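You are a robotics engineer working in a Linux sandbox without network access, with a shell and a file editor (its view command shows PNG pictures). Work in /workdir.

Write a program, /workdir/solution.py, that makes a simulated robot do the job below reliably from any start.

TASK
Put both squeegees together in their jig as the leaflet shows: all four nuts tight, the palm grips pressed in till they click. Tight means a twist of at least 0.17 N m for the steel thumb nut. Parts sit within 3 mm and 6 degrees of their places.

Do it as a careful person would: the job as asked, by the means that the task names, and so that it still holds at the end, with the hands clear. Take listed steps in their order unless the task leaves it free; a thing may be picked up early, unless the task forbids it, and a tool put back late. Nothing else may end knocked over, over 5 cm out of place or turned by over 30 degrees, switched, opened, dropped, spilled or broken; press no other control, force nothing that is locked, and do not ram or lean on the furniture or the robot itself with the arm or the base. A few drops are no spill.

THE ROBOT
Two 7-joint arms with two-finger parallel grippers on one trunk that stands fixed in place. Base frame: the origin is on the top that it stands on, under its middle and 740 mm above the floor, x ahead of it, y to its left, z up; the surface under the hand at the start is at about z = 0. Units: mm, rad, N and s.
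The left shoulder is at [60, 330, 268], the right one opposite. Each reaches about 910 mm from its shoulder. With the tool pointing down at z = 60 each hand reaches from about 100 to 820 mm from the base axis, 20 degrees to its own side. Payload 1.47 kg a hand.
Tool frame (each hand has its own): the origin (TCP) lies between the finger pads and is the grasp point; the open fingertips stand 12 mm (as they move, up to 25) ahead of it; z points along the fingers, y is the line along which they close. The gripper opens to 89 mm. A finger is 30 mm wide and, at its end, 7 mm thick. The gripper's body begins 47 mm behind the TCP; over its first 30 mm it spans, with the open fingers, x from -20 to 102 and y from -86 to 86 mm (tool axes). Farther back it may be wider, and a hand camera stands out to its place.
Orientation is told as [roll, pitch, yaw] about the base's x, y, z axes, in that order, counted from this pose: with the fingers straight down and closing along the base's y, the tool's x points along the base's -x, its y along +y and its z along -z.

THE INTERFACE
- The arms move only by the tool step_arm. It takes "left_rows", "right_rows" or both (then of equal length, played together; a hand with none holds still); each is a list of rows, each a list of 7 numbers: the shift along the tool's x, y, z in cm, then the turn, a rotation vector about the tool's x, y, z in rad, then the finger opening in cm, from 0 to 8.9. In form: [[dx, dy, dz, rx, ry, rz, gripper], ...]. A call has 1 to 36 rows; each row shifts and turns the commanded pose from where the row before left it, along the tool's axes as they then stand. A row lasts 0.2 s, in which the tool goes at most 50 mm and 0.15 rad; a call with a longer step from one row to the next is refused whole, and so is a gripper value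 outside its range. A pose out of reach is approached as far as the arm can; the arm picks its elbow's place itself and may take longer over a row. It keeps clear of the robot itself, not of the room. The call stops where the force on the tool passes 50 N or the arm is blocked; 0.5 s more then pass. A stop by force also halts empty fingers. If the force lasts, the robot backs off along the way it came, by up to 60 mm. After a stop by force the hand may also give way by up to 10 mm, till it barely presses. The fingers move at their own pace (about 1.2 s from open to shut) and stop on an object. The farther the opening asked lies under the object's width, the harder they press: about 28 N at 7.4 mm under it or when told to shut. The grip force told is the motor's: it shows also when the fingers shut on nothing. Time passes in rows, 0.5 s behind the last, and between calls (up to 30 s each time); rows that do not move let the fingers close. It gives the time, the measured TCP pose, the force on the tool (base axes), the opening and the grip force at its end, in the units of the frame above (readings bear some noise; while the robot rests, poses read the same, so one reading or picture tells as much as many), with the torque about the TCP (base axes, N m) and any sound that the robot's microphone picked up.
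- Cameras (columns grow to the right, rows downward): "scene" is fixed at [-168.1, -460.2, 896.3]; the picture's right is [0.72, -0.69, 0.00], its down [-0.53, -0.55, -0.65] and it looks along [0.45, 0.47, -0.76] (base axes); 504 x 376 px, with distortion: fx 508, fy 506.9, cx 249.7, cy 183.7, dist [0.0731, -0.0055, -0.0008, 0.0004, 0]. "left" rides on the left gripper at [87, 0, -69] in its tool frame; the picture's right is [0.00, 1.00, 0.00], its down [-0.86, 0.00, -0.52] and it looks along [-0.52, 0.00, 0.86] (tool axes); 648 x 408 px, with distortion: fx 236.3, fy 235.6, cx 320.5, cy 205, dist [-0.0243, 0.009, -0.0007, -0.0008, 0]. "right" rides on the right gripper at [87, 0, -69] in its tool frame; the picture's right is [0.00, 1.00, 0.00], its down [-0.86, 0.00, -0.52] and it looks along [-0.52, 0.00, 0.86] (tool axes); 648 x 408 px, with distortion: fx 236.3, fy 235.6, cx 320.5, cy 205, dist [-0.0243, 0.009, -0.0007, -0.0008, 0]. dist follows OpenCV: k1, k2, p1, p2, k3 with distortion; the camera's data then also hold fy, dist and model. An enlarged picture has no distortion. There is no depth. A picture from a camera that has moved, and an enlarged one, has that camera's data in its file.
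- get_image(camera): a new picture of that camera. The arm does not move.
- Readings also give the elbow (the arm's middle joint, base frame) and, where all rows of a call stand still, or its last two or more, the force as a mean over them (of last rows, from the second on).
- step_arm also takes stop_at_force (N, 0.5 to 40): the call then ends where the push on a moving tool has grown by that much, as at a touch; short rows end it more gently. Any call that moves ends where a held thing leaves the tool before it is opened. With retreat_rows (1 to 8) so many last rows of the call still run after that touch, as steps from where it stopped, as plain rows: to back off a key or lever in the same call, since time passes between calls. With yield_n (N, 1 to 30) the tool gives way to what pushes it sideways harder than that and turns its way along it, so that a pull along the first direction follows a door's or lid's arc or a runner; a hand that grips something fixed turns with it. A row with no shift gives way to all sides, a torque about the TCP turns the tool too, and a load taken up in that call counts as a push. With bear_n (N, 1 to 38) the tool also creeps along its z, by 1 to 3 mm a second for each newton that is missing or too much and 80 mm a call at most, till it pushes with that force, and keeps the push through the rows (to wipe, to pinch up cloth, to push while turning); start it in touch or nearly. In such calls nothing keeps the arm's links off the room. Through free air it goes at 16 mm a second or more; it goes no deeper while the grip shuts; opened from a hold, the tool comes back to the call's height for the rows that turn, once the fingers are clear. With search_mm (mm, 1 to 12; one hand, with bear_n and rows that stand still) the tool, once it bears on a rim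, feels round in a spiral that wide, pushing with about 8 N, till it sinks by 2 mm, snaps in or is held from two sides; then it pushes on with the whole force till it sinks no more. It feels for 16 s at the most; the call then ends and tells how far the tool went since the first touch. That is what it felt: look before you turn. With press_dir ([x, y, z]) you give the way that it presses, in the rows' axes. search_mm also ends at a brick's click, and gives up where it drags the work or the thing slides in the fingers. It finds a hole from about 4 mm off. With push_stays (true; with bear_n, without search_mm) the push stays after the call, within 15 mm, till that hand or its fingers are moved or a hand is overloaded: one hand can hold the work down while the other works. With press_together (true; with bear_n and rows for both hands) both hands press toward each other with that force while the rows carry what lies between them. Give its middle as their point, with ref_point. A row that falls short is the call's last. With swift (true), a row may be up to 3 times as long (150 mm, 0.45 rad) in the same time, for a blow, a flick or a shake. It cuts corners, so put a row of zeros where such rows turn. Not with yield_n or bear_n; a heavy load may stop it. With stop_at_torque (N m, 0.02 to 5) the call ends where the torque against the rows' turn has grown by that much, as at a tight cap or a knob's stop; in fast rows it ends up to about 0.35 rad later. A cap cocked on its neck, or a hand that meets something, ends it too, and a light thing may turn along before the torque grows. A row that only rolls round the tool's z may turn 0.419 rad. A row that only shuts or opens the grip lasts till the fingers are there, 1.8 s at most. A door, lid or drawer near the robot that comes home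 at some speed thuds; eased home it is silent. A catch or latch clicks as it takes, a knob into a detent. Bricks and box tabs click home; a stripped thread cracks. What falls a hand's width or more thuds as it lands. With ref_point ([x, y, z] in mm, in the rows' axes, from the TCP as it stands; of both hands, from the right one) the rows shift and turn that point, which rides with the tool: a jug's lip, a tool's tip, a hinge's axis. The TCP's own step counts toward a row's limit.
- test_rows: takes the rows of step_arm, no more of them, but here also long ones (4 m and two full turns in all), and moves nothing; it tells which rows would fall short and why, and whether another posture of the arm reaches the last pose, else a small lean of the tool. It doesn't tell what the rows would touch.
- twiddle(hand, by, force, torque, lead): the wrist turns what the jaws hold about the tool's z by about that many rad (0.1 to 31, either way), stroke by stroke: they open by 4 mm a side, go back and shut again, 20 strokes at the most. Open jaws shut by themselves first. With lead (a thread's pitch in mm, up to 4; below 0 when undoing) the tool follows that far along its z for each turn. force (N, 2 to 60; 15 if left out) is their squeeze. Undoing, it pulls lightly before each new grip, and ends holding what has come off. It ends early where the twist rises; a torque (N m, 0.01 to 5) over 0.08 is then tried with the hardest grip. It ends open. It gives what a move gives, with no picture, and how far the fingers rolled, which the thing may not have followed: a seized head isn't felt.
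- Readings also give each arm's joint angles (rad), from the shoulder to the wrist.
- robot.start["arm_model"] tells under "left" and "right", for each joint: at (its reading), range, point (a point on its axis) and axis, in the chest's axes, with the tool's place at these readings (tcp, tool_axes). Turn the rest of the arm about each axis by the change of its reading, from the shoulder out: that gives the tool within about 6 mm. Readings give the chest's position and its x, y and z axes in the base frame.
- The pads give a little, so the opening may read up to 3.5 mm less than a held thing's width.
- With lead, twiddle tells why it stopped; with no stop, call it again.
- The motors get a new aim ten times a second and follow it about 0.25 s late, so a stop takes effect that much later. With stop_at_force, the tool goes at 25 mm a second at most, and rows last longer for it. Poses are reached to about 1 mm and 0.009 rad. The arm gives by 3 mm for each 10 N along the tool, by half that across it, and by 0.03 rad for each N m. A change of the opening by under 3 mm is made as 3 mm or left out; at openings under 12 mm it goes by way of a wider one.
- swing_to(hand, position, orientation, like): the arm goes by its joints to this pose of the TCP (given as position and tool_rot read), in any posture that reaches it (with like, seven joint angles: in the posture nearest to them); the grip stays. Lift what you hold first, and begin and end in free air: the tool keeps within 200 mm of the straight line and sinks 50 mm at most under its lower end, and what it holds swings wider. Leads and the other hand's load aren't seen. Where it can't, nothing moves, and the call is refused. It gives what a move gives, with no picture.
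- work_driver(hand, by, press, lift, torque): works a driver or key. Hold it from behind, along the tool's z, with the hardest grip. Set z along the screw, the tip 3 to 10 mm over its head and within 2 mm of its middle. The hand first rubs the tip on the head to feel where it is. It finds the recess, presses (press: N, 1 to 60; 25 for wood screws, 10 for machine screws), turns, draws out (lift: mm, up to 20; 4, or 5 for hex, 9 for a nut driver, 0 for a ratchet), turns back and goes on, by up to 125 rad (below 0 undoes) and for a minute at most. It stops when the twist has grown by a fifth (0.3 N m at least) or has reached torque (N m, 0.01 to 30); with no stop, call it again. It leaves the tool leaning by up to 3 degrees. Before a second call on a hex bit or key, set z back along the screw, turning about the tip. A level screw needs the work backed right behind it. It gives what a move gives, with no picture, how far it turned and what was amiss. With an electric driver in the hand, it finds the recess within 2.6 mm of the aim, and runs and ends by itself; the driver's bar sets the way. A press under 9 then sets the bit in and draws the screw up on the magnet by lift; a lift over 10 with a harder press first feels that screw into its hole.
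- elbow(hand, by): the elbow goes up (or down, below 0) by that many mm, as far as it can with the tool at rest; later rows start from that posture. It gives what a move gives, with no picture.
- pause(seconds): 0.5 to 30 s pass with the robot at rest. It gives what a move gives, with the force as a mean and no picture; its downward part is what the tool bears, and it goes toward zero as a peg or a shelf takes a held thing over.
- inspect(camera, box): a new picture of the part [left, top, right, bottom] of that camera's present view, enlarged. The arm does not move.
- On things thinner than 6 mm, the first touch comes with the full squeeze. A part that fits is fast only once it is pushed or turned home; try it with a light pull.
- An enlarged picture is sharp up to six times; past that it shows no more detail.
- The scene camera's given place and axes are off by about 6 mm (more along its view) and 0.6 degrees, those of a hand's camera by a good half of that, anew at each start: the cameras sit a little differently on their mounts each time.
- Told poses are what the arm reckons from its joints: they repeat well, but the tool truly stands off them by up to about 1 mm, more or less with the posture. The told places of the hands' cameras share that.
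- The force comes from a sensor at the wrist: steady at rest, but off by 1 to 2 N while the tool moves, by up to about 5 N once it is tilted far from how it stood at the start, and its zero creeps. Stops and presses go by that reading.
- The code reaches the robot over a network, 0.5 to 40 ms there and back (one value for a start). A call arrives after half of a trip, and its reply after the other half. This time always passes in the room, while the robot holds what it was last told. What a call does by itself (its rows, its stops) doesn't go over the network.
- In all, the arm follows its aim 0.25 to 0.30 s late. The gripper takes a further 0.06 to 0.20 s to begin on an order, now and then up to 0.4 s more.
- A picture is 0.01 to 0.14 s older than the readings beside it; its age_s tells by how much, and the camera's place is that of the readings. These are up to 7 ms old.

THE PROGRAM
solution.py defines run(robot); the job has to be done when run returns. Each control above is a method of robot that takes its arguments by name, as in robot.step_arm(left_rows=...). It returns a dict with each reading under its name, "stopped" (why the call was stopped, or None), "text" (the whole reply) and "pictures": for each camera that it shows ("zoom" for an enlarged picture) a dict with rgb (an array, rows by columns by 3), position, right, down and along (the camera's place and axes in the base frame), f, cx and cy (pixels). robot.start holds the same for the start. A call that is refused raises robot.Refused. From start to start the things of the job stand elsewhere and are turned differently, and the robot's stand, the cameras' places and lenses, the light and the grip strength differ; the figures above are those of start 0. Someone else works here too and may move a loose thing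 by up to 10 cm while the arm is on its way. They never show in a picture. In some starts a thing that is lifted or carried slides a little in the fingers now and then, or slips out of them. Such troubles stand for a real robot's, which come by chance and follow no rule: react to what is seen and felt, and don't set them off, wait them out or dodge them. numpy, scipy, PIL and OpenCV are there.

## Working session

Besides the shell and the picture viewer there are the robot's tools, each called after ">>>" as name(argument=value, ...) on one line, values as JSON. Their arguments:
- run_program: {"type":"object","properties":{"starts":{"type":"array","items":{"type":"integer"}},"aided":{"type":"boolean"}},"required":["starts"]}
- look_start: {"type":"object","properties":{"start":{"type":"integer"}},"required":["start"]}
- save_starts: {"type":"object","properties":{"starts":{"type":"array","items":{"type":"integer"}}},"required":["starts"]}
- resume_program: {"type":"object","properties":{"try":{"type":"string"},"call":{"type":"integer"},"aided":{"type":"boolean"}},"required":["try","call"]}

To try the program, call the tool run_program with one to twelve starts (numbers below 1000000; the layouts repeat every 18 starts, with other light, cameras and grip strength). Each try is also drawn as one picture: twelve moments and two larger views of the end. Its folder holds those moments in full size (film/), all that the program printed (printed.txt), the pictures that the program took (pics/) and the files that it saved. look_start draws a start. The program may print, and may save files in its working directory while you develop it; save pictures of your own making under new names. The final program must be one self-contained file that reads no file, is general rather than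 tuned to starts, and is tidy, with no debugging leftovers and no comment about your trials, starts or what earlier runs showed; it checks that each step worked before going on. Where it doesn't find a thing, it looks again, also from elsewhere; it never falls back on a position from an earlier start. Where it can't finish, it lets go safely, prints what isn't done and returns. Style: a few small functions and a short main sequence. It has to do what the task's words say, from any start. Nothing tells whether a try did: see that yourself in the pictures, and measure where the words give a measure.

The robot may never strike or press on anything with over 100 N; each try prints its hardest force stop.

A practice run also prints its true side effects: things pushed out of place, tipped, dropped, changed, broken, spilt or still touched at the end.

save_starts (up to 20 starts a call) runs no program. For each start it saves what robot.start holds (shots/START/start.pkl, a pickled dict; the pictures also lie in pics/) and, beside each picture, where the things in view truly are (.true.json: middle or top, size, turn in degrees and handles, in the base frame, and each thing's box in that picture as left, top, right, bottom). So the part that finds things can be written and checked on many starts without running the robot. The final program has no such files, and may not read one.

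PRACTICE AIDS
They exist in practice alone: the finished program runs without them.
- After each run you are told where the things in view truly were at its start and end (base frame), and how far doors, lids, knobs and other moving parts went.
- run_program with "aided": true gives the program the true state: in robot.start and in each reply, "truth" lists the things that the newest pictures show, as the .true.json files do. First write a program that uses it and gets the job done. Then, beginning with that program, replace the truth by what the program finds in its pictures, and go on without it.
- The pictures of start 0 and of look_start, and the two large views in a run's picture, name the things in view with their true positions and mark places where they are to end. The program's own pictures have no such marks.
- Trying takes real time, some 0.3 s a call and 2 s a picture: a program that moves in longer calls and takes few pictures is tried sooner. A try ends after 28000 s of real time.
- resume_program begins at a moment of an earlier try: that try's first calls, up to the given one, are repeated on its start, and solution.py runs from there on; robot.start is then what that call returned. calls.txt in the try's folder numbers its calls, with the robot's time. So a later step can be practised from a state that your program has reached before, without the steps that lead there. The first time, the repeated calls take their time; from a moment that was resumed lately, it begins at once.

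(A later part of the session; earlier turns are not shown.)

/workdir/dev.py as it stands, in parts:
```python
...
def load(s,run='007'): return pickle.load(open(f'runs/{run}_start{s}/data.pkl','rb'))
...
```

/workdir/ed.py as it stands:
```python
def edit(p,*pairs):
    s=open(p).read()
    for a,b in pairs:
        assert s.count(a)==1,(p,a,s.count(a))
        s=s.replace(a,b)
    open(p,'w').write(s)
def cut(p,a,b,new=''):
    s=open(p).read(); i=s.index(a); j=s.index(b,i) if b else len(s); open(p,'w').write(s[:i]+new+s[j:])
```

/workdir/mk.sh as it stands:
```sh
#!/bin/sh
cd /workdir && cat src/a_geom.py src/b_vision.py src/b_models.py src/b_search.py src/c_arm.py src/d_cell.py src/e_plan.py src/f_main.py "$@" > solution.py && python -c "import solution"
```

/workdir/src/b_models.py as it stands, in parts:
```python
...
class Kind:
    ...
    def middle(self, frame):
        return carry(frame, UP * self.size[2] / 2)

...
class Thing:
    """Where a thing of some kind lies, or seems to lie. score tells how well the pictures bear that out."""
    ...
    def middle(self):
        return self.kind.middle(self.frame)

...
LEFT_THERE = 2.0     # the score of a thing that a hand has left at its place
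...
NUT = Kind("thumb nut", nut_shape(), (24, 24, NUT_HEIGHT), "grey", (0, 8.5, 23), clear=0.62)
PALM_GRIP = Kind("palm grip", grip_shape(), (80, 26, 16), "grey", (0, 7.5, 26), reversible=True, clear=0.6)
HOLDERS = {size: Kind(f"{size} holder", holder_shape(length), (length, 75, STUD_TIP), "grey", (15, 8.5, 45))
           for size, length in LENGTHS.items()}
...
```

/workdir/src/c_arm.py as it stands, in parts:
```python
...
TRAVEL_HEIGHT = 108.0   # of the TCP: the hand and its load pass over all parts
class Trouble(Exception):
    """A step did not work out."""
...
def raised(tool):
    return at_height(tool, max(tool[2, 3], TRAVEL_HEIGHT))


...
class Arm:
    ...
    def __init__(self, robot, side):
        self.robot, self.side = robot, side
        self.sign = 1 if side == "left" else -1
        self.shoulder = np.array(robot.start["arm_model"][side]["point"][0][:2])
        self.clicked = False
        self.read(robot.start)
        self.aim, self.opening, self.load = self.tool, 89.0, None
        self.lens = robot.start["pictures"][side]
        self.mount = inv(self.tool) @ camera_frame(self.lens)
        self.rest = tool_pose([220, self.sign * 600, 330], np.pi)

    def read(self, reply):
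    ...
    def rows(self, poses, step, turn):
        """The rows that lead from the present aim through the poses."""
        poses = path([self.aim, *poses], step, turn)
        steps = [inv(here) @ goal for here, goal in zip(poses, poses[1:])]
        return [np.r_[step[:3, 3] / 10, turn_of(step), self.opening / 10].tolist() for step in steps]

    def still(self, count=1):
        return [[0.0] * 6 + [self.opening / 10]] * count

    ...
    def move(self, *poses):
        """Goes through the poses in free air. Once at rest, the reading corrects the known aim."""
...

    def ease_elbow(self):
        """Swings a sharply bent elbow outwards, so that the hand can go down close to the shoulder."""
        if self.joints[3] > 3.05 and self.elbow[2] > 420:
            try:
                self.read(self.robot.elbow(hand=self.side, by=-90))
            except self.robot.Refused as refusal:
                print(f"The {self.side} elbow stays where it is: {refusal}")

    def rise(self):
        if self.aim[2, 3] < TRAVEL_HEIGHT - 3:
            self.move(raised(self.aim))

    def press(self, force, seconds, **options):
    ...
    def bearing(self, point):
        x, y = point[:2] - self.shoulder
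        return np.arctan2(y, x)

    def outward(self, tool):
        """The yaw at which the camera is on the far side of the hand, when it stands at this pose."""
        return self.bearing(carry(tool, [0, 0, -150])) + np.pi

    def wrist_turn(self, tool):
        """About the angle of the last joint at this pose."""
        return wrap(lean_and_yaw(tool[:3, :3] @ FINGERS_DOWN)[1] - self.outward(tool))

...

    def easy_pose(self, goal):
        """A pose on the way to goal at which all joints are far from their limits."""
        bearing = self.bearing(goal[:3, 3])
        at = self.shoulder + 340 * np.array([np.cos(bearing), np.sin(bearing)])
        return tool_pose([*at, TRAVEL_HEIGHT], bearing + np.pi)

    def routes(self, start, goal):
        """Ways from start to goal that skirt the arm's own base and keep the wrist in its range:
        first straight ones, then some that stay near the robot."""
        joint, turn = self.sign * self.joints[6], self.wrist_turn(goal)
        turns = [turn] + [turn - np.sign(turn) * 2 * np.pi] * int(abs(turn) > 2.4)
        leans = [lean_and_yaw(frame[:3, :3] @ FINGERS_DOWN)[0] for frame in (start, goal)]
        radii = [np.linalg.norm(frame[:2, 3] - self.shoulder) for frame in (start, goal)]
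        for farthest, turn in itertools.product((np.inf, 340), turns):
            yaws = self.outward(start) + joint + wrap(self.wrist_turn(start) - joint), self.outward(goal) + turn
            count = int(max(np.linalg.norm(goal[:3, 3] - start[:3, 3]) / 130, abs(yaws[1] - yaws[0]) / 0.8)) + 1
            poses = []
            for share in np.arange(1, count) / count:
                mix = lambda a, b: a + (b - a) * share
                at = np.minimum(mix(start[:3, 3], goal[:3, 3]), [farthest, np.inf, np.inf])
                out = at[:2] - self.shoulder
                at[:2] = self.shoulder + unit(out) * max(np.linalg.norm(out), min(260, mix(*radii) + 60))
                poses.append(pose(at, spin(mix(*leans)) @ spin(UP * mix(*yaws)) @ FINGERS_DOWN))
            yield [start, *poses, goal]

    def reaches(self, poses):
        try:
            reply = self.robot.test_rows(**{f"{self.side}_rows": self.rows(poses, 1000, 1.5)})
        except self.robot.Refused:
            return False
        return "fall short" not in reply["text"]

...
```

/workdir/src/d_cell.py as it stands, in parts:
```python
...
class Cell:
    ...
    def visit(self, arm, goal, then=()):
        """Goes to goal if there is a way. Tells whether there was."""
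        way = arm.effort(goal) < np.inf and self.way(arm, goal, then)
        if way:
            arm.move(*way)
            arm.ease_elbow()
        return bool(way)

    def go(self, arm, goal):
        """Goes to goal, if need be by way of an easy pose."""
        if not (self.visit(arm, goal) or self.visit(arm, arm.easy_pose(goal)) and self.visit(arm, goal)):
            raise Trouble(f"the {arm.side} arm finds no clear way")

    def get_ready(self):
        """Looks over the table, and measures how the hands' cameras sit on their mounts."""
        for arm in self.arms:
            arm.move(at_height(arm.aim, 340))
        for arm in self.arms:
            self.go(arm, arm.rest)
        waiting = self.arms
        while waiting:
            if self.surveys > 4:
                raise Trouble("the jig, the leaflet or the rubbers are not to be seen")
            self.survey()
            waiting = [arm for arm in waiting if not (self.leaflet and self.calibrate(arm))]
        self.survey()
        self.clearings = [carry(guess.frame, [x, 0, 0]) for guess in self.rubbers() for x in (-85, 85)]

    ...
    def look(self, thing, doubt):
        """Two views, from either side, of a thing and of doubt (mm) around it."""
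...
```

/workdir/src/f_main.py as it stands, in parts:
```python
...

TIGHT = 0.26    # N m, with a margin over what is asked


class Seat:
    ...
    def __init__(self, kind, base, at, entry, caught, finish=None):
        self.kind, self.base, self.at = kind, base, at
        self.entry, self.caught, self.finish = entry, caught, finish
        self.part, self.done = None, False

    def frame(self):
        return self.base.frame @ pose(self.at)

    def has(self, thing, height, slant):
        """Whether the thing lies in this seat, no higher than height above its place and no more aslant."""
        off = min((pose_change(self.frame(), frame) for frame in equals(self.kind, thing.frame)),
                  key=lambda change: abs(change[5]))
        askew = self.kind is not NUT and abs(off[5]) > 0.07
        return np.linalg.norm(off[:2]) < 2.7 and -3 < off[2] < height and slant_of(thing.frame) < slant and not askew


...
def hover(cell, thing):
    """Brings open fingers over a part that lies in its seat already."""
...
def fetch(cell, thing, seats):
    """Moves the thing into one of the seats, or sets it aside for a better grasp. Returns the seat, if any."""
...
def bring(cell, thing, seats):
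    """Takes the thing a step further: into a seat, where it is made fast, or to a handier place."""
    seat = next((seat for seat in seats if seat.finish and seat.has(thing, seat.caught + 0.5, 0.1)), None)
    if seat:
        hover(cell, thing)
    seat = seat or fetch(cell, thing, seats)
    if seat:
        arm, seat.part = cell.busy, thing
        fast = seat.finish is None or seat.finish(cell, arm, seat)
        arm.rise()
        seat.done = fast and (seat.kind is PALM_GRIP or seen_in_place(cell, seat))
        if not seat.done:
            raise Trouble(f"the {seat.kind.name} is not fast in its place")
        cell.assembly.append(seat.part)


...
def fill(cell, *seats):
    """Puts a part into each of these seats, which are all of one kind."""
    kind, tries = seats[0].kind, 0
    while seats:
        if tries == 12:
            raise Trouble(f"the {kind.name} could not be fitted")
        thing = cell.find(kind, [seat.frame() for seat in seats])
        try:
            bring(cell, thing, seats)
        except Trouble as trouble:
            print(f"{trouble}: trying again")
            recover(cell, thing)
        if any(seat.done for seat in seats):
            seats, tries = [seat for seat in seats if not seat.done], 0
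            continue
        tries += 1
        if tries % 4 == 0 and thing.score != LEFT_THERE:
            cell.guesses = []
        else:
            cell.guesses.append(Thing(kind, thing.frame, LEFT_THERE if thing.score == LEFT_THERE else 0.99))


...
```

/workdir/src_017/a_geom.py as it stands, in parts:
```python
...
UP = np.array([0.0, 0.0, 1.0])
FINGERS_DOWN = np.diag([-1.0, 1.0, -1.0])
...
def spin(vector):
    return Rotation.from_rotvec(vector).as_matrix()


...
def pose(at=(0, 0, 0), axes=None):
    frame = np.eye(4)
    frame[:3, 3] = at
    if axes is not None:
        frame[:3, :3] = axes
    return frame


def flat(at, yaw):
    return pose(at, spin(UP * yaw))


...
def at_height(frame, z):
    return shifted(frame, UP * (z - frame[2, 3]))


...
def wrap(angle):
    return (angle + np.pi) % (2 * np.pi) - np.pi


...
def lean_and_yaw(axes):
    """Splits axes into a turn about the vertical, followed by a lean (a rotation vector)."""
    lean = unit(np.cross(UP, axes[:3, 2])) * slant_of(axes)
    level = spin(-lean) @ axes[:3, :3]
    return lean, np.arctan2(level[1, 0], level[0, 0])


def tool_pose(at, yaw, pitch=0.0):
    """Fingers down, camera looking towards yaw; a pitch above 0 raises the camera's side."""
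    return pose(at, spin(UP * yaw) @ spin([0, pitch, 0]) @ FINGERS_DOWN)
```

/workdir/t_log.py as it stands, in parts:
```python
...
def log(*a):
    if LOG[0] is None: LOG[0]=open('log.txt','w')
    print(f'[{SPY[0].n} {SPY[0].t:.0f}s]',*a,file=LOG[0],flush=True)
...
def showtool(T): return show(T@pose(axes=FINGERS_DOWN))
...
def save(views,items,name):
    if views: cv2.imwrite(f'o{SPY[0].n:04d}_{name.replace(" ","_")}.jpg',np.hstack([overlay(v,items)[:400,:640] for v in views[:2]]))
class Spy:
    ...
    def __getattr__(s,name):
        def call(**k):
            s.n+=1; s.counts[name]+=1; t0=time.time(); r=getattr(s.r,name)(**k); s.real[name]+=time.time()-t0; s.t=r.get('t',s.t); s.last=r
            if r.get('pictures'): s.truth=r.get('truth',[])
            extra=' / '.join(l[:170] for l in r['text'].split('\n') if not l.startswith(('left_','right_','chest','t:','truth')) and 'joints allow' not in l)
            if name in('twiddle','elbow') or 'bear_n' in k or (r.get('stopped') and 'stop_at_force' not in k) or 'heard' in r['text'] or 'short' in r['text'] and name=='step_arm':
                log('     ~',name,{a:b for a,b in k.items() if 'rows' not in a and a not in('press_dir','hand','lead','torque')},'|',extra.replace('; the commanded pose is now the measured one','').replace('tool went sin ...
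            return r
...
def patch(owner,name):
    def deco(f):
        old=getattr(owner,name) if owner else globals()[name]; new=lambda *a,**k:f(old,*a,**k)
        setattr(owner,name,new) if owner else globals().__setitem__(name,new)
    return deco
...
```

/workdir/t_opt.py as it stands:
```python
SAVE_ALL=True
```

```bash
cd /workdir; cp solution.py sol_020.py; cp -r src src_020; for n in 364 375; do echo == $n; grep -n "TROUBLE" runs/020_start$n/log.txt | head -5 | cut -c1-200;  L=$(grep -n "finds no clear way" runs/020_start$n/log.txt | head -1 | cut -d: -f1); sed -n "$((L-7)),$((L+5))p" runs/020_start$n/log.txt | cut -c1-260; done; for n in 362 363 366 371; do echo == $n; grep -B4 -A3 "TROUBLE" runs/020_start$n/log.txt | cut -c1-250; done
```

```text
== 364
34:[215 331s] TROUBLE the green rubber slipped out of the fingers at [407.6 -70.3  64.7] y-89.7 lean[-0.1  0.3]
133:[558 1254s] TROUBLE the left arm finds no clear way at [ 78.4 192.5 131. ] y116.2 lean[15.5  7.7]
137:[616 1292s] TROUBLE the left arm finds no clear way at [ 78.1 191.1 130.3] y115.9 lean[15.5  7.5]
141:[674 1329s] TROUBLE the left arm finds no clear way at [ 78.3 190.1 131. ] y115.8 lean[15.4  7.4]
145:[732 1367s] TROUBLE the left arm finds no clear way at [ 78.1 190.9 131.2] y115.9 lean[15.6  7.5]
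[520 1223s]      ~ twiddle {'by': 31} | fingers rolled: 3.194 / strokes: 4 / stopped: TORQUE
[520 1223s]    twisted [ 0.   0.1 -1. ] [415.9 -10.6  74.7]
[521 1237s]      ~ twiddle {'by': 3} | fingers rolled: 0.384 / strokes: 2 / stopped: TORQUE
[521 1237s]    twisted [ 0.   0.4 -0.2] [415.9 -10.2  74.5]
[527 1243s]   check True [0.6 0.4 0.2]r[-0.1 -0.1 -1.3] sc 0.77 
[527 1243s] FIND thumb nut
[554 1254s] examine thumb nut [118. 212.  16.] 0.91 left -> [114.5 211.9   0.6] y-74.1 sc 0.89 
[558 1254s] TROUBLE the left arm finds no clear way at [ 78.4 192.5 131. ] y116.2 lean[15.5  7.7]
[558 1254s] FIND thumb nut
[585 1274s] survey ['[566.  -65.6   0. ] y-91.4 lean[ 0.7 26.3]'] jig ; short ho ; long hol ; orange r ; green ru ; short cl 0.47; long cla ; palm gri 0.91 0.49 0.38; thumb nu 0.82 0.72 0.61 0.57 0.52
[612 1292s] examine thumb nut [118. 210.  16.] 0.82 left -> [114.6 211.8   0.3] y-92.0 sc 0.88 
[616 1292s] TROUBLE the left arm finds no clear way at [ 78.1 191.1 130.3] y115.9 lean[15.5  7.5]
[616 1292s] FIND thumb nut
== 375
18:[142 214s] TROUBLE the long holder slipped out of the fingers at [405.2 -71.5  65. ] y90.2 lean[ 0.  -1.1]
36:[207 290s] TROUBLE the short holder slipped out of the fingers at [283.6 -70.5  65.2] y-90.0
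155:[645 1154s] TROUBLE the thumb nut slipped out of the fingers at [331.4 135.7 107.7] y131.2
192:[777 1490s] TROUBLE the left arm finds no clear way at [-42.4 238.7 131.8] y63.4 lean[15.7 -7.6]
203:[910 1627s] TROUBLE the left arm finds no clear way at [-41.3 240.7 132.3] y63.8 lean[15.4 -7.6]
[739 1455s]      ~ twiddle {'by': 31} | fingers rolled: 0.017 / strokes: 2 / stopped: TORQUE
[739 1455s]    twisted [ 0.3  0.  -0.3] [ 365.1 -129.8   74.8]
[740 1469s]      ~ twiddle {'by': 3} | fingers rolled: 0.332 / strokes: 2 / stopped: TORQUE
[740 1469s]    twisted [ 0.4  0.4 -0.2] [ 365.5 -129.4   74.6]
[746 1478s]   check True [ 0.3 -0.   0.3]r[-0.2  0.   2.2] sc 0.84 
[746 1478s] FIND thumb nut
[773 1490s] examine thumb nut [  6. 222.  16.] 0.66 left -> [  5.8 223.4   0.7] y-131.4 sc 0.90 
[777 1490s] TROUBLE the left arm finds no clear way at [-42.4 238.7 131.8] y63.4 lean[15.7 -7.6]
[777 1490s] FIND thumb nut
[805 1513s] survey ['[511.2 -58.5   0. ] y-89.3 lean[-0.3 26.4]'] jig ; short ho ; long hol ; orange r ; green ru ; short cl ; long cla 0.37; palm gri 0.88 0.88 0.41; thumb nu 0.68 0.56 0.55 0.47 0.45
[812 1529s] examine thumb nut [474. 380.  16.] 0.68 left -> None
[820 1540s] examine thumb nut [ 516. -234.   16.] 0.56 left -> None
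[833 1555s] examine thumb nut [ 514. -194.   16.] 0.55 left -> None
== 362
[252 357s]    in hand [-0.5 -0.1  0.2] [-0.   0.   0.1] 0.77 
[255 360s]   sight [ 0.7 -0.8 -0.1]r[-0.   0.  -0.2] sc 0.84 load sc 0.85
[260 364s]      ~ step_arm {} | left hand out of reach, approached as far as the arm can: row 1 (row 1: joint 1 at its end (1 is at the shoulder); short by 3.0 mm and 0.0 rad)
[263 369s]      ~ step_arm {'stop_at_force': 5} | left hand out of reach, approached as far as the arm can: row 5 (row 5: joint 1 at its end (1 is at the shoulder); short by 3.0 mm and 0.017 rad)
[263 369s] TROUBLE the left arm does not get down far enough at [ 285.9 -120.6   77.8] y89.9
[267 377s]    lowered True over goal 19.5 part vs seat [-294.4  101.6  -10.1]r[-0.1 -0.2  0.4]
[274 386s] examine jig [ 370. -120.   11.] 2.0 left -> [ 370.8 -120.5    0.3] y-90.3 sc 0.63 
[274 386s] FIND orange rubber
--
[481 835s] FIND thumb nut
[496 849s] examine thumb nut [110. 190.  16.] 0.93 right -> [107.4 187.7  -0.3] y-162.1 sc 0.90 
[518 857s]  plan left cost 3.0+0.6+0.0 from [107.1 188.6  34.9] y107.9 lean[16.4  5.3] to [389.1 261.   48.9] y180.0 lean[ 0.  17.2] ASIDE calls 22
[522 863s]   last look 0.15
[522 863s] TROUBLE the thumb nut is no longer where it was at [107.7 188.7  79.9] y108.1 lean[16.2  5.3]
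[523 865s] FIND thumb nut
[538 878s] examine thumb nut [107. 188.   9.] 0.99 right -> None
[562 906s] examine thumb nut [ 90. 119.  16.] 0.98 right -> [ 90.2 121.9   0.5] y-164.8 sc 0.86 
== 363
[600 1470s]  plan right cost 0.0+0.0+0.3 from [177.7  91.7  32.9] y-84.4 to [ 457.3 -119.8   76.9] y-90.0 seat calls 2
[604 1478s]   last look [ 0.2 -0.2  0. ]r[-0. -0. -0.] sc 0.89
[606 1481s]      ~ step_arm {} | right hand out of reach, approached as far as the arm can: row 1 (row 1: joint 1 at its end (1 is at the shoulder); short by 3.0 mm and 0.0 rad)
[609 1485s]      ~ step_arm {'stop_at_force': 5} | right hand out of reach, approached as far as the arm can: row 2 (row 2: joint 1 at its end (1 is at the shoulder); short by 4.0 mm and 0.0 rad)
[609 1485s] TROUBLE the right arm does not get down far enough at [179.4  91.8  70.9] y-85.0 lean[ 0.6 -0.1]
[610 1486s] FIND palm grip
[615 1490s] examine palm grip [178.  92.   8.] 0.99 right -> None
[625 1504s] examine palm grip [138. 138.  17.] 0.92 right -> [136.1 136.7  -0. ] y89.7 sc 0.98 
== 366
[371 525s] FIND thumb nut
[380 534s] examine thumb nut [204. 354.  16.] 0.93 left -> [204.8 353.    7.6] y56.7 sc 0.90 
[384 539s]  plan right cost 0.0+3.6+0.0 from [204.8 353.   41.3] y-93.3 to [295.2  21.6  85.6] y-120.2 seat calls 4
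[388 548s]   last look [-0.2  1.6  0. ]r[ 0.  0. -0.] sc 0.85
[391 554s] TROUBLE the right arm does not get down far enough at [206.2 352.8  48.6] y-93.1 lean[-0.   0.2]
[392 556s] FIND thumb nut
[401 568s] examine thumb nut [206. 353.  17.] 0.99 left -> [205.5 353.2   8.5] y65.6 sc 0.88 
[403 568s]  plan left cost 3.0+0.7+0.0 from [204.5 353.1  43.6] y-174.4 lean[-1.7 17.1] to [377.1 387.   48.9] y180.0 lean[ 0.  17.2] ASIDE calls 2
== 371
[116 187s] examine long holder [558. 300.  24.] 0.8 left -> [560.6 302.8   7.8] y133.3 lean[0.2 4. ] sc 0.80 
[119 187s]  plan left cost 0.0+1.5+0.8 from [551.9 292.5  40.5] y-46.7 lean[0.2 4. ] to [ 453.9 -120.1   54.8] y89.8 seat calls 3
[123 195s]   last look [-0.2  0.8 -0.1]r[-0. -0. -0.] sc 0.8
[128 205s]   picked: w 44.8 hold off [-0.4  0.2 -0.4]r[ 0.1 -0.2 -0. ]
[129 205s] TROUBLE the left arm finds no way with the long holder at [550.3 291.6 107.2] y-46.6 lean[0.4 4.1]
[132 210s]    lowered True over goal 20.0 z 40.1
[140 221s] examine jig [ 370. -120.   11.] 2.0 left -> [ 371.2 -120.3   -1.1] y-90.4 sc 0.58 
[140 221s] FIND long holder
--
[414 582s] FIND thumb nut
[419 589s] examine thumb nut [ 142. -572.   16.] 0.98 right -> [ 141.1 -572.7   -1.1] y-39.9 sc 0.87 
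[421 589s]  plan right cost 0.0+0.3+0.0 from [ 141.1 -572.7   32.5] y110.1 to [ 416.3 -179.6   85.9] y-150.4 seat calls 2
[425 593s]   last look [ 0.5 -0.2  0. ]r[ 0.  0. -0.] sc 0.84
[432 605s] TROUBLE the fingers missed the thumb nut at [ 141.2 -572.4   33. ] y109.8 lean[0.3 0.2]
[433 606s] FIND thumb nut
[438 610s] examine thumb nut [ 141. -572.    8.] 0.99 right -> None
[448 619s] examine thumb nut [ 106. -535.   16.] 0.98 right -> [ 105.7 -534.    -0.4] y-68.3 sc 0.91 
--
[730 1585s] examine palm grip [ 250. -344.   17.] 0.99 right -> [ 249.9 -345.2    8.1] y89.8 sc 1.12 
[732 1585s]  plan right cost 0.0+1.8+0.2 from [ 249.9 -345.2   40.7] y89.8 to [ 334.9 -119.6   77. ] y-90.5 seat calls 2
[735 1594s]      ~ elbow {'by': -90} | right hand out of reach, approached as far as the arm can: row 1
[737 1595s]   last look [0.3 0.1 0. ]r[-0.  0.  0.] sc 0.9
[742 1604s] TROUBLE the right arm does not get down far enough at [ 250.2 -345.6   80.7] y89.7
[743 1606s] FIND palm grip
[748 1611s] examine palm grip [ 250. -345.   16.] 0.99 right -> [ 250.3 -345.     8.7] y90.0 sc 1.04 
[750 1611s]  plan right cost 1.1+1.6+0.3 from [ 250.3 -367.    41.3] y90.0 to [456.  -98.2  76.6] y-89.9 seat calls 2
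```

```bash
cd /workdir && for n in 364 365 375 377; do echo == $n; grep -B4 -A4 "TROUBLE.*slipped" runs/020_start$n/log.txt | cut -c1-230; done; grep -c "check True" runs/020_*/log.txt | tr '\n' ' '; grep -h "check False\|-> None" runs/020_start3{60,62,63,65,66,68,69,71,72}/log.txt | cut -c1-150; grep -h "END" runs/020_*/log.txt | cut -c1-260 | head -3
```

```text
== 364
[199 311s]   last look [ 0.4 -0.1  0.1]r[ 0.  -0.  -0.1] sc 0.75
[203 319s]   picked: w 48.0 hold off [-0.  -0.5 -0.3]r[-0.1  0.2  0.2]
[207 323s]    in hand [ 0.   0.5 -0.1] [-0. -0. -0.] 0.82 
[210 325s]   sight [ 0.2 -0.1  0.2]r[-0. -0.  0.] sc 0.68 load sc 0.86
[215 331s] TROUBLE the green rubber slipped out of the fingers at [407.6 -70.3  64.7] y-89.7 lean[-0.1  0.3]
[217 334s] FIND green rubber
[222 339s] examine green rubber [407. -70.  14.] 2.0 right -> [408.3 -70.6  25. ] y-90.3 sc 0.65 
[230 356s]    lowered True over goal 3.3 z 58.5
[231 358s]      ~ step_arm {'bear_n': 10} | 
== 365
[160 228s]   last look [-0.1  0.3  0.1]r[-0. -0.  0.] sc 0.77
[167 241s]   picked: w 44.7 hold off [-0.1 -0.  -0.8]r[ 0.2 -0.2  0.1]
[170 243s]      ~ step_arm {} | stopped in row 6 (right hand): the held thing left the tool
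[170 243s]   sight failed 0.77
[170 243s] TROUBLE the short holder slipped out of the fingers at [ 446.7 -452.9  107.1] y123.3 lean[-0.3  0.1]
[171 244s] FIND short holder
[176 249s] examine short holder [ 459. -445.   27.] 2.0 right -> None
[186 259s] examine short holder [ 480. -486.   24.] 0.88 right -> [ 482.4 -487.5    8.7] y105.3 sc 0.69 
[188 259s]  plan right cost 0.0+0.2+0.2 from [ 467.9 -491.5   40.8] y105.3 to [ 332.1 -119.2   54.4] y-90.1 seat calls 2
== 375
[133 197s]    in hand [ 0.1  0.5 -0. ] [ 0. -0.  0.] 0.87 
[136 199s]   sight [-0.6  0.2 -0. ]r[-0.   0.   0.2] sc 0.72 load sc 0.88
[141 204s]    lowered True over goal 18.2 part vs seat [-0.3 -0.  15.2]r[ 0.  -0.  -0.1]
[142 214s]      ~ step_arm {'bear_n': 10, 'search_mm': 4} | the left went: [0.7, -1.7, 1.1] / stopped in row 5 (left hand): SANK
[142 214s] TROUBLE the long holder slipped out of the fingers at [405.2 -71.5  65. ] y90.2 lean[ 0.  -1.1]
[144 216s] FIND long holder
[149 221s] examine long holder [390. -72.  27.] 2.0 left -> [389.1 -70.2  18.5] y-89.9 sc 0.78 
[151 221s]  plan left cost 0.0+0.2+0.2 from [404.1 -70.1  50.5] y90.1 to [404.  -69.5  54.8] y90.1 seat calls 2
[155 226s]   last look [-0.1 -0.3  0. ]r[0.  0.  0.1] sc 0.79
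--
[196 280s]   picked: w 44.8 hold off [ 0.2  0.4 -0.8]r[0.1 0.2 0.1]
[200 284s]    in hand [ 0.1 -0.2  2.7] [-0.  -0.2 -0. ] 0.8 SLID
[203 286s]   sight [ 0.4  0.3 -0.1]r[-0.   0.  -0.2] sc 0.71 load sc 0.8
[207 290s]      ~ step_arm {} | stopped in row 4 (right hand): the held thing left the tool
[207 290s] TROUBLE the short holder slipped out of the fingers at [283.6 -70.5  65.2] y-90.0
[209 293s] FIND short holder
[214 297s] examine short holder [269. -70.  27.] 2.0 right -> [267.8 -69.5  19.7] y-90.8 sc 0.70 
[216 297s]  plan right cost 0.0+0.1+0.1 from [282.8 -69.7  51.7] y-90.8 to [282.1 -70.2  54.7] y-90.0 seat calls 2
[220 302s]   last look [-0.7 -0.6 -0.1]r[0.  0.  0.4] sc 0.65
--
[627 1134s] examine thumb nut [335. 140.  19.] 2.0 right -> [332.2 135.8   7.8] y-138.8 sc 0.93 
[637 1141s]  plan left cost 0.0+0.0+0.0 from [332.2 135.8  41.5] y131.2 to [ 244.3 -111.9   85.8] y120.1 seat calls 10
[641 1147s]   last look [ 0.3  0.6 -0. ]r[0. 0. 0.] sc 0.87
[645 1154s]      ~ step_arm {} | stopped in row 5 (left hand): the held thing left the tool
[645 1154s] TROUBLE the thumb nut slipped out of the fingers at [331.4 135.7 107.7] y131.2
[646 1156s] FIND thumb nut
[651 1160s] examine thumb nut [331. 136.  19.] 2.0 left -> None
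[661 1169s] examine thumb nut [354. 167.  16.] 0.98 left -> [353.9 166.5  25.9] y6.4 INV sc 0.83 
[665 1176s]  plan right cost 9.7+0.0+0.0 from [350.7 159.2  38.3] y-113.6 lean[ 44.6 -19.5] to [ 355.2 -458.9   42.8] y150.0 lean[10.  17.4] ASIDE calls 4
== 377
[295 415s]   last look [-0.4  0.5 -0. ]r[ 0.  0. -0.] sc 0.73
[300 424s]   picked: w 25.9 hold off [-0.1  0.1  0.6]r[-0.3  0.  -0.4]
[303 428s]      ~ step_arm {} | stopped in row 14 (left hand): the held thing left the tool
[303 428s]   sight failed 0.73
[303 428s] TROUBLE the long clamp strip slipped out of the fingers at [266.2  77.  107.8] y179.6 lean[ 0.5 -0.1]
[304 429s] FIND long clamp strip
[309 434s] examine long clamp strip [266.  77.  14.] 2.0 left -> None
[319 443s] examine long clamp strip [271. 112.  18.] 0.47 left -> None
[345 472s] survey ['[560.5 -18.3   0. ] y-89.3 lean[-0.3 26.4]'] jig ; short ho 0.41; long hol ; orange r ; green ru ; short cl 0.99; long cla 0.44 0.36; palm gri 0.90 0.49 0.45; thumb nu 0.94 0.89 0.88 0.88 0.60
runs/020_start360/log.txt:10 runs/020_start362/log.txt:10 runs/020_start363/log.txt:10 runs/020_start364/log.txt:9 runs/020_start365/log.txt:10 runs/020_start366/log.txt:10 runs/020_start368/log.txt:10 runs/020_start369/log.txt:10 runs/020_start371/log.txt:10 runs/020_start372/log.txt:10 runs/020_start375/log.txt:9 runs/020_start377/log.txt:4 [538 878s] examine thumb nut [107. 188.   9.] 0.99 right -> None
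[615 1490s] examine palm grip [178.  92.   8.] 0.99 right -> None
[176 249s] examine short holder [ 459. -445.   27.] 2.0 right -> None
[438 610s] examine thumb nut [ 141. -572.    8.] 0.99 right -> None
[730 1612s] END {'step_arm': 371, 'test_rows': 214, 'inspect': 128, 'twiddle': 16, 'elbow': 1} {'step_arm': 1313, 'test_rows': 93, 'inspect': 115, 'twiddle': 1586, 'elbow': 2} real 3224s cpu 60
[856 1809s] END {'step_arm': 410, 'test_rows': 281, 'inspect': 145, 'twiddle': 18, 'elbow': 2} {'step_arm': 1345, 'test_rows': 135, 'inspect': 140, 'twiddle': 1660, 'elbow': 2} real 3401s cpu 69
[662 1555s] END {'step_arm': 352, 'test_rows': 164, 'inspect': 129, 'twiddle': 16, 'elbow': 1} {'step_arm': 1121, 'test_rows': 81, 'inspect': 120, 'twiddle': 1732, 'elbow': 2} real 3182s cpu 66
```

```bash
cd /workdir && cat > t_way.py <<'EOF'
import pickle
np.set_printoptions(precision=2,suppress=True,linewidth=200)
class W:
    def __init__(s,r,run):
        s.r=r; s.Refused=r.Refused; s.start={**pickle.load(open(f'/workdir/runs/{run}/first.pkl','rb')),**{k:v for k,v in r.pause(seconds=0.5).items() if k not in('pictures','truth')}}
    def __getattr__(s,n): return getattr(s.r,n)
def round_route(arm,start,goal,comfort):
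    joint,turn=arm.sign*arm.joints[6],arm.wrist_turn(goal)
    def polar(frame,turn):
        b=arm.bearing(frame[:3,3]); lean=lean_and_yaw(frame[:3,:3]@FINGERS_DOWN)[0]
        return np.r_[b,np.linalg.norm(frame[:2,3]-arm.shoulder),frame[2,3],turn+wrap(arm.outward(frame)-b-np.pi),spin(-UP*b)@lean]
    a,b=polar(start,joint+wrap(arm.wrist_turn(start)-joint)),polar(goal,turn)
    def wide(p): return np.r_[p[0],max(p[1],comfort),p[2:]]
    keys=[a,wide(a),wide(b),b]; out=[start]
    for p,q in zip(keys,keys[1:]):
        n=int(max(abs(q[0]-p[0])/0.4,abs(q[3]-p[3])/0.8))+1
        for k in range(1,n+1):
            x=p+(q-p)*k/n
            out.append(pose([*(arm.shoulder+x[1]*np.array([np.cos(x[0]),np.sin(x[0])])),x[2]],spin(UP*x[0])@spin(x[4:])@spin(UP*(np.pi+x[3]))@FINGERS_DOWN))
    return out
def run(robot):
    w=W(robot,RUN); cell=Cell(w); arm=cell.arms[0]; print(arm.joints,arm.elbow,arm.tool[:3,3])
    def test(name,poses):
        t=robot.test_rows(left_rows=arm.rows(poses,1000,1.5))['text']; print(name,len(poses),t[:330].replace('\n',' / '))
    for k,way in enumerate(arm.routes(raised(arm.aim),arm.rest)): test(f'route{k}',way)
    for c in (0,240,300): test(f'round{c}',round_route(arm,arm.aim,arm.rest,c))
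    test('easy here',[arm.easy_pose(arm.aim)])
    test('up',[at_height(arm.aim,330)])
EOF
echo 'RUN="020_start375"' > t_opt.py; ./mk.sh t_way.py t_opt.py
```

```text
(no output)
```

>>> resume_program(try="020_start375", call=773)

```text
start 375: the program ran to its end; ended at 1491 s after 8 calls; force stops 0; side effects: none; picture: runs/021_start375/film.png
truly, at the start (base frame, mm): squeegee jig middle [320.0, -70.0, 12.0], turned -90.0 degrees; long squeegee holder middle [437.0, 225.0, 25.0], turned -90.0 degrees; green squeegee rubber middle [339.0, -365.0, 20.0], turned -90.0 degrees; long clamp strip middle [264.0, 225.0, 19.0], turned -90.0 degrees; short squeegee holder middle [448.0, -409.0, 25.0], turned -109.0 degrees; orange squeegee rubber middle [339.0, 225.0, 20.0], turned -90.0 degrees; short clamp strip middle [264.0, -365.0, 19.0], turned -90.0 degrees; steel thumb nut middle [163.0, 367.0, 17.0], turned 61.0 degrees; steel thumb nut middle [6.0, 224.0, 9.0], turned 9.0 degrees; palm grip middle [156.0, 106.0, 15.0], turned -105.0 degrees; steel thumb nut middle [200.0, -368.0, 17.0], turned -11.0 degrees; steel thumb nut middle [145.0, -454.0, 11.0], turned 89.0 degrees; palm grip middle [200.0, -295.0, 16.0], turned -90.0 degrees; leaflet middle [608.0, -58.0, 133.0], turned -89.0 degrees; squeegees parts board middle [330.0, -365.0, 8.0], turned -90.0 degrees; squeegees parts board middle [330.0, 225.0, 8.0], turned -90.0 degrees
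truly, at the end (base frame, mm): squeegee jig middle [320.0, -70.0, 12.0], turned -90.0 degrees; long squeegee holder middle [389.0, -70.0, 35.0], turned -90.0 degrees; green squeegee rubber middle [357.0, -69.0, 29.0], turned -90.0 degrees; long clamp strip middle [366.0, -70.0, 38.0], turned -90.0 degrees; short squeegee holder middle [267.0, -70.0, 35.0], turned -90.0 degrees; orange squeegee rubber middle [235.0, -71.0, 29.0], turned -90.0 degrees; short clamp strip middle [243.0, -70.0, 38.0], turned 90.0 degrees; steel thumb nut middle [366.0, -10.0, 51.0], turned -24.0 degrees; steel thumb nut middle [6.0, 224.0, 9.0], turned 9.0 degrees; palm grip middle [156.0, 106.0, 15.0], turned -105.0 degrees; steel thumb nut middle [244.0, -28.0, 51.0], turned -12.0 degrees; steel thumb nut middle [366.0, -130.0, 51.0], turned -101.0 degrees; palm grip middle [200.0, -295.0, 16.0], turned -90.0 degrees; squeegees parts board middle [330.0, 225.0, 8.0], turned -90.0 degrees; squeegees parts board middle [330.0, -365.0, 8.0], turned -90.0 degrees
[2.309, -0.925, -0.026, 2.998, 0.061, 1.365, 0.239] [196.8, 479.0, 486.1] [-42.4 238.9 131.7]
route0 5 left hand would fall short: row 3, 4, 5 (row 3: the arm would meet the robot's body; short by 263.0 mm and 0.314 rad; another posture of the arm reaches the last pose)
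route1 5 left hand would fall short: row 3, 4, 5 (row 3: the arm would meet the robot's body; short by 263.0 mm and 0.314 rad; another posture of the arm reaches the last pose)
round0 12 every row is in reach
round240 12 left hand would fall short: row 3, 4, 5, 6, 7, 8, 9, 10, 11, 12 (row 3: the arm would meet the robot's body; short by 30.0 mm and 0.07 rad; another posture of the arm reaches the last pose)
round300 12 left hand would fall short: row 3, 4, 5, 6, 7, 8, 9, 10, 11, 12 (row 3: the arm would meet the robot's body; short by 50.0 mm and 0.105 rad; another posture of the arm reaches the last pose)
easy here 1 every row is in reach
up 1 every row is in reach
```

```bash
cd /workdir && python - <<'EOF'
from ed import *
cut('src/c_arm.py','    def routes','    def reaches','''    def routes(self, start, goal):
        """Ways from start to goal that skirt the arm's own base and keep the wrist in its range:
        straight ones, round ones, and some that stay near the robot."""
        joint, turn = self.sign * self.joints[6], self.wrist_turn(goal)
        turns = [turn] + [turn - np.sign(turn) * 2 * np.pi] * int(abs(turn) > 2.4)
        ends = start[:3, 3], goal[:3, 3]
        bearings, radii = [self.bearing(at) for at in ends], [np.linalg.norm(at[:2] - self.shoulder) for at in ends]
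        leans = [spin(-UP * bearing) @ lean_and_yaw(frame[:3, :3] @ FINGERS_DOWN)[0]
                 for frame, bearing in zip((start, goal), bearings)]
        for style, turn in itertools.product(("straight", "round", "near"), turns):
            yaws = self.outward(start) + joint + wrap(self.wrist_turn(start) - joint), self.outward(goal) + turn
            count = int(max(np.linalg.norm(ends[1] - ends[0]) / 130, np.ptp(yaws) / 0.8, np.ptp(bearings) / 0.5)) + 1
            poses = []
            for share in np.arange(1, count) / count:
                mix = lambda a, b: a + (b - a) * share
                x, y, z = np.minimum(mix(*ends), [340 if style == "near" else np.inf, np.inf, np.inf])
                bearing = self.bearing(np.array([x, y]))
                radius = max(np.linalg.norm([x, y] - self.shoulder), min(260, mix(*radii) + 60))
                if style == "round":
                    bearing, radius = mix(*bearings), mix(*radii)
                axes = spin(spin(UP * bearing) @ mix(*leans)) @ spin(UP * mix(*yaws)) @ FINGERS_DOWN
                poses.append(pose(self.around(bearing, radius, z), axes))
            yield [start, *poses, goal]

''')
cut('src/c_arm.py','    def easy_pose','    def routes','''    def around(self, bearing, radius, z):
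        return np.r_[self.shoulder + radius * np.array([np.cos(bearing), np.sin(bearing)]), z]

    def easy_pose(self, bearing):
        """A pose at which all joints are far from their limits."""
        return tool_pose(self.around(bearing, 340, TRAVEL_HEIGHT), bearing + np.pi)

''')
cut('src/d_cell.py','    def go(','    def get_ready','''    def go(self, arm, goal):
        """Goes to goal, if need be by way of easier poses."""
        detours = [at_height(arm.aim, 220), arm.easy_pose(arm.bearing(arm.aim[:3, 3]) / 2),
                   arm.easy_pose(arm.bearing(goal[:3, 3]))]
        if not (self.visit(arm, goal) or any(self.visit(arm, via) and self.visit(arm, goal) for via in detours)):
            raise Trouble(f"the {arm.side} arm finds no clear way")

''')
EOF
cat > t_way.py <<'EOF'
import pickle
np.set_printoptions(precision=2,suppress=True,linewidth=200)
class W:
    def __init__(s,r,run):
        s.r=r; s.Refused=r.Refused; s.start={**pickle.load(open(f'/workdir/runs/{run}/first.pkl','rb')),**{k:v for k,v in r.pause(seconds=0.5).items() if k not in('pictures','truth')}}
    def __getattr__(s,n): return getattr(s.r,n)
def run(robot):
    w=W(robot,RUN); cell=Cell(w); arm=cell.arms[0]; arm.opening=0
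    def say(n,r=None):
        if r: arm.read(r)
        print(n,arm.joints,arm.elbow,arm.tool[:3,3],r and [l[:150] for l in r['text'].split('\n') if 'reach' in l or 'stop' in l])
    say('at'); home=arm.tool
    def down():
        arm.aim=arm.tool; say('down',robot.step_arm(left_rows=arm.rows([at_height(home,home[2,3]-22)],10,1)+arm.still(2))); arm.aim=arm.tool; arm.move(home); say('back')
    down()
    for by in (40,-20,-40):
        try: say(f'elbow {by}',robot.elbow(hand='left',by=by))
        except robot.Refused as e: print(e)
        down()
EOF
echo 'RUN="020_start362"' > t_opt.py; ./mk.sh t_way.py t_opt.py; sed -n 250,262p runs/020_start362/calls.txt | tr '\n' ';'
```

```text
250 353.9 s test_rows;251 357.3 s step_arm;252 357.3 s inspect;253 357.4 s test_rows;254 359.6 s step_arm;255 359.6 s inspect;256 359.8 s test_rows;257 361.8 s step_arm;258 361.8 s inspect;259 363.4 s step_arm;260 364.1 s step_arm;261 365.5 s step_arm;262 367.0 s step_arm;
```

>>> resume_program(try="020_start362", call=255)

```text
start 362: the program ran to its end; ended at 375 s after 12 calls; force stops 0; side effects: sq short rubber is still touched; picture: runs/022_start362/film.png
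truly, at the start (base frame, mm): squeegee jig middle [370.0, -120.0, 12.0], turned -90.0 degrees; long squeegee holder middle [564.0, 241.0, 24.0], turned 121.0 degrees; green squeegee rubber middle [389.0, -415.0, 20.0], turned -90.0 degrees; long clamp strip middle [314.0, 175.0, 19.0], turned -90.0 degrees; short squeegee holder middle [514.0, -542.0, 25.0], turned 68.0 degrees; orange squeegee rubber middle [389.0, 175.0, 20.0], turned -90.0 degrees; short clamp strip middle [314.0, -415.0, 19.0], turned -90.0 degrees; steel thumb nut middle [108.0, 187.0, 9.0], turned -119.0 degrees; steel thumb nut middle [197.0, 299.0, 11.0], turned 87.0 degrees; palm grip middle [242.0, 57.0, 16.0], turned 8.0 degrees; steel thumb nut middle [255.0, -426.0, 17.0], turned 169.0 degrees; steel thumb nut middle [266.0, -578.0, 11.0], turned 0.0 degrees; palm grip middle [250.0, -345.0, 16.0], turned -90.0 degrees; squeegees parts board middle [380.0, -415.0, 8.0], turned -90.0 degrees; leaflet middle [655.0, -120.0, 133.0], turned -90.0 degrees; squeegees parts board middle [380.0, 175.0, 8.0], turned -90.0 degrees
truly, at the end (base frame, mm): squeegee jig middle [370.0, -120.0, 12.0], turned -90.0 degrees; long squeegee holder middle [440.0, -120.0, 35.0], turned -90.0 degrees; green squeegee rubber middle [408.0, -119.0, 30.0], turned -90.0 degrees; long clamp strip middle [314.0, 175.0, 19.0], turned -90.0 degrees; short squeegee holder middle [317.0, -120.0, 35.0], turned -90.0 degrees; orange squeegee rubber middle [231.0, -93.0, 87.0], turned -90.0 degrees; short clamp strip middle [314.0, -415.0, 19.0], turned -90.0 degrees; steel thumb nut middle [108.0, 187.0, 9.0], turned -119.0 degrees; steel thumb nut middle [197.0, 299.0, 11.0], turned 87.0 degrees; palm grip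 middle [242.0, 57.0, 16.0], turned 7.0 degrees; steel thumb nut middle [255.0, -426.0, 17.0], turned 169.0 degrees; steel thumb nut middle [266.0, -578.0, 11.0], turned 0.0 degrees; palm grip middle [250.0, -345.0, 16.0], turned -90.0 degrees; squeegees parts board middle [380.0, 175.0, 8.0], turned -90.0 degrees; squeegees parts board middle [380.0, -415.0, 8.0], turned -90.0 degrees; leaflet middle [655.0, -120.0, 133.0], turned -90.0 degrees
at [2.986, -1.005, -1.576, 2.166, -1.087, 1.258, 0.351] [312.8, 316.0, 425.1] [230.  -94.4 107.9] None
down [3.005, -1.018, -1.632, 2.178, -1.126, 1.22, 0.365] [315.9, 312.0, 418.9] [230.  -94.5  86.5] []
back [2.986, -0.997, -1.581, 2.168, -1.08, 1.251, 0.349] [311.2, 316.1, 427.0] [229.8 -94.6 107.5] None
elbow 40 [2.991, -0.84, -1.644, 2.182, -0.962, 1.127, 0.281] [286.1, 311.0, 461.1] [230.  -94.5 107.5] []
down [3.023, -0.855, -1.703, 2.194, -1.002, 1.086, 0.3] [290.2, 304.9, 455.1] [229.8 -94.4  86.1] []
back [2.988, -0.834, -1.642, 2.185, -0.956, 1.124, 0.279] [284.8, 311.9, 461.9] [229.7 -94.1 108.6] None
elbow -20 [2.985, -0.949, -1.597, 2.171, -1.045, 1.215, 0.328] [304.2, 316.1, 437.0] [230.2 -94.2 108.5] []
down [3.011, -0.962, -1.658, 2.183, -1.087, 1.171, 0.346] [308.1, 310.1, 432.0] [230.2 -94.5  85.4] []
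back [2.986, -0.939, -1.602, 2.173, -1.038, 1.206, 0.326] [303.0, 315.0, 439.8] [229.8 -94.3 107.9] None
elbow -40 [2.991, -1.11, -1.536, 2.157, -1.161, 1.347, 0.389] [327.1, 317.0, 400.0] [229.4 -94.6 107.8] []
down [3.004, -1.138, -1.583, 2.169, -1.21, 1.321, 0.401] [331.1, 315.0, 391.1] [230.2 -94.6  86.1] []
back [2.988, -1.114, -1.534, 2.161, -1.162, 1.349, 0.389] [327.1, 317.9, 399.1] [229.9 -93.8 107.5] None
```

```bash
cd /workdir && python - <<'EOF'
from ed import *
cut('src/c_arm.py','    def ease_elbow','    def rise','''    def ease_elbow(self):
        """Swings a sharply bent elbow aside, so that the hand can go down close to the shoulder, and raises
        it again afterwards, since the first joint would run out of range with it."""
        bend, swivel = self.joints[3], abs(self.joints[2])
        cramped = bend > 3.05 and self.elbow[2] > 420 and self.tool[2, 3] < TRAVEL_HEIGHT + 4
        if cramped or 2.3 < bend < 2.95 and swivel > 0.7:
            try:
                self.read(self.robot.elbow(hand=self.side, by=-90 if cramped else 100))
            except self.robot.Refused as refusal:
                print(f"The {self.side} elbow stays where it is: {refusal}")

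''')
edit('src/f_main.py',('''    seat = next((seat for seat in seats if seat.finish and seat.has(thing, seat.caught + 0.5, 0.1)), None)
    if seat:
        hover(cell, thing)
    seat = seat or fetch(cell, thing, seats)
    if seat:
        arm, seat.part = cell.busy, thing
''','''    seat = next((seat for seat in seats if seat.has(thing, seat.caught + 0.5, 0.1) and not seat.jammed), None)
    if seat:
        hover(cell, thing)
    else:
        seat = fetch(cell, thing, seats)
    if seat:
        arm, seat.part = cell.busy, thing
        seat.jammed = seat.kind is not NUT and not seat.jammed
'''),('''        self.part, self.done = None, False
''','''        self.part, self.done = None, False
        self.jammed = False     # whether its part is to be taken out again, not pressed once more
'''))
edit('t_log.py',("""            if name in('twiddle','elbow') or""","""            if name=='elbow': log('     ~ elbow',k,r[k['hand']+'_joint angles'][:4],r[k['hand']+'_elbow'])
            elif name=='twiddle' or"""))
EOF
cat > t_drop.py <<'EOF'
import os
DROP=dict(p=0.7,kinds=None,left=None,seen=defaultdict(int),skip_tight=True); RNG=np.random.default_rng(sum(map(ord,os.getcwd()))*7919+int(time.time()))
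@patch(None,'pick')
def _(old,cell,arm,thing,grasp):
    k=thing.kind; done=sum(p.kind is k for p in cell.assembly); DROP['seen'][k.name,done]+=1
    p=DROP['p'].get(k.name.split()[-1],0) if isinstance(DROP['p'],dict) else DROP['p']
    DROP['left']=int(RNG.integers(3,42)) if DROP['seen'][k.name,done]==1 and RNG.random()<p else None
    old(cell,arm,thing,grasp)
@patch(Arm,'send')
def _(old,arm,rows,**o):
    if arm.load and DROP['left'] is not None and arm.opening==0 and not o:
        if DROP['left']<len(rows):
            n=DROP['left']; DROP['left']=None; w=arm.load.kind.hold[2]
            rows=[list(r) for r in (rows+arm.still(2))[:n+3]]
            for r in rows[n:]: r[6]=min(8.9,(w+7)/10)
            arm.read(arm.robot.step_arm(**{f'{arm.side}_rows':rows})); log('DROPPED',arm.load.kind.name,'row',n,'at',showtool(arm.tool))
            return old(arm,arm.still())
        DROP['left']-=len(rows)
    return old(arm,rows,**o)
@patch(None,'tighten')
def _(old,cell,arm,seat): return True if DROP['skip_tight'] else old(cell,arm,seat)
@patch(None,'seen_in_place')
def _(old,cell,seat): return True if seat.kind is NUT and DROP['skip_tight'] else old(cell,seat)
QUIET=[]
def print(*a,**k):
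    if 'file' in k: __builtins__['print'](*a,**k) if isinstance(__builtins__,dict) else __builtins__.print(*a,**k)
    elif str(a[0]).startswith(('Stopped','Both','Not back')): import sys; sys.stdout.write(str(a[0])[:90]+'\n')
    else: log('PRINT',*a)
EOF
cat > t_opt.py <<'EOF'
DROP['p']={'holder':0.35,'rubber':0.45,'strip':0.45,'nut':0.6,'grip':0.9}
EOF
./mk.sh t_log.py t_drop.py t_opt.py && echo ok
```

```text
ok
```

```bash
cd /workdir && python - <<'EOF'
from ed import *
edit('src/f_main.py',('seat.jammed = seat.kind is not NUT and not seat.jammed','seat.jammed = not (seat.kind.small or seat.jammed)'),('if tries == 12:','if tries == TRIES:'),
('''TIGHT = 0.26    # N m, with a margin over what is asked
''','''TIGHT = 0.26    # N m, with a margin over what is asked
TRIES = 12      # for each part
'''))
EOF
cat >> t_drop.py <<'EOF'
FAILED=[]; TRIES=6
@patch(None,'fill')
def _(old,cell,*seats):
    seats=[s for s in seats if not any(s.base is b and (k in HOLDERS.values() or s.kind is not PALM_GRIP) for b,k in FAILED)]
    try:
        if seats: old(cell,*seats)
    except Trouble as t:
        log('FAILED',t); print('Stopped: '+str(t))
        for s in seats:
            if s.kind in HOLDERS.values(): s.part=Thing(s.kind,s.frame()); FAILED.append((s.part,s.kind))
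            elif not s.kind.small: FAILED.append((s.base,s.kind))
def not_done(cell): return ''
@patch(None,'recover')
def _(old,cell,thing):
    old(cell,thing)
    if thing.score==LEFT_THERE:
        cell.look(thing,100); w=thing.kind.name.split(); T=[t for t in SPY[0].truth if all(x in t['name'] for x in w)]
        t=min(T,key=lambda t:np.linalg.norm(thing.middle()[:2]-t['centre'][:2]),default=None)
        log('LANDED',thing.kind.name,'left at',thing.middle().round(),'true',t and {k:t[k] for k in('centre','size','yaw','tilt','foot_top_z')})
        if t:
            save(cell.look(Thing(thing.kind,flat([*t['centre'][:2],t['centre'][2]-thing.kind.size[2]/2],np.radians(t['yaw']))),22),[],'landed'); log('LANDEDVIEW',thing.kind.name,t['centre'],t['yaw'],t['tilt'])
EOF
./mk.sh t_log.py t_drop.py t_opt.py
```

```text
(no output)
```

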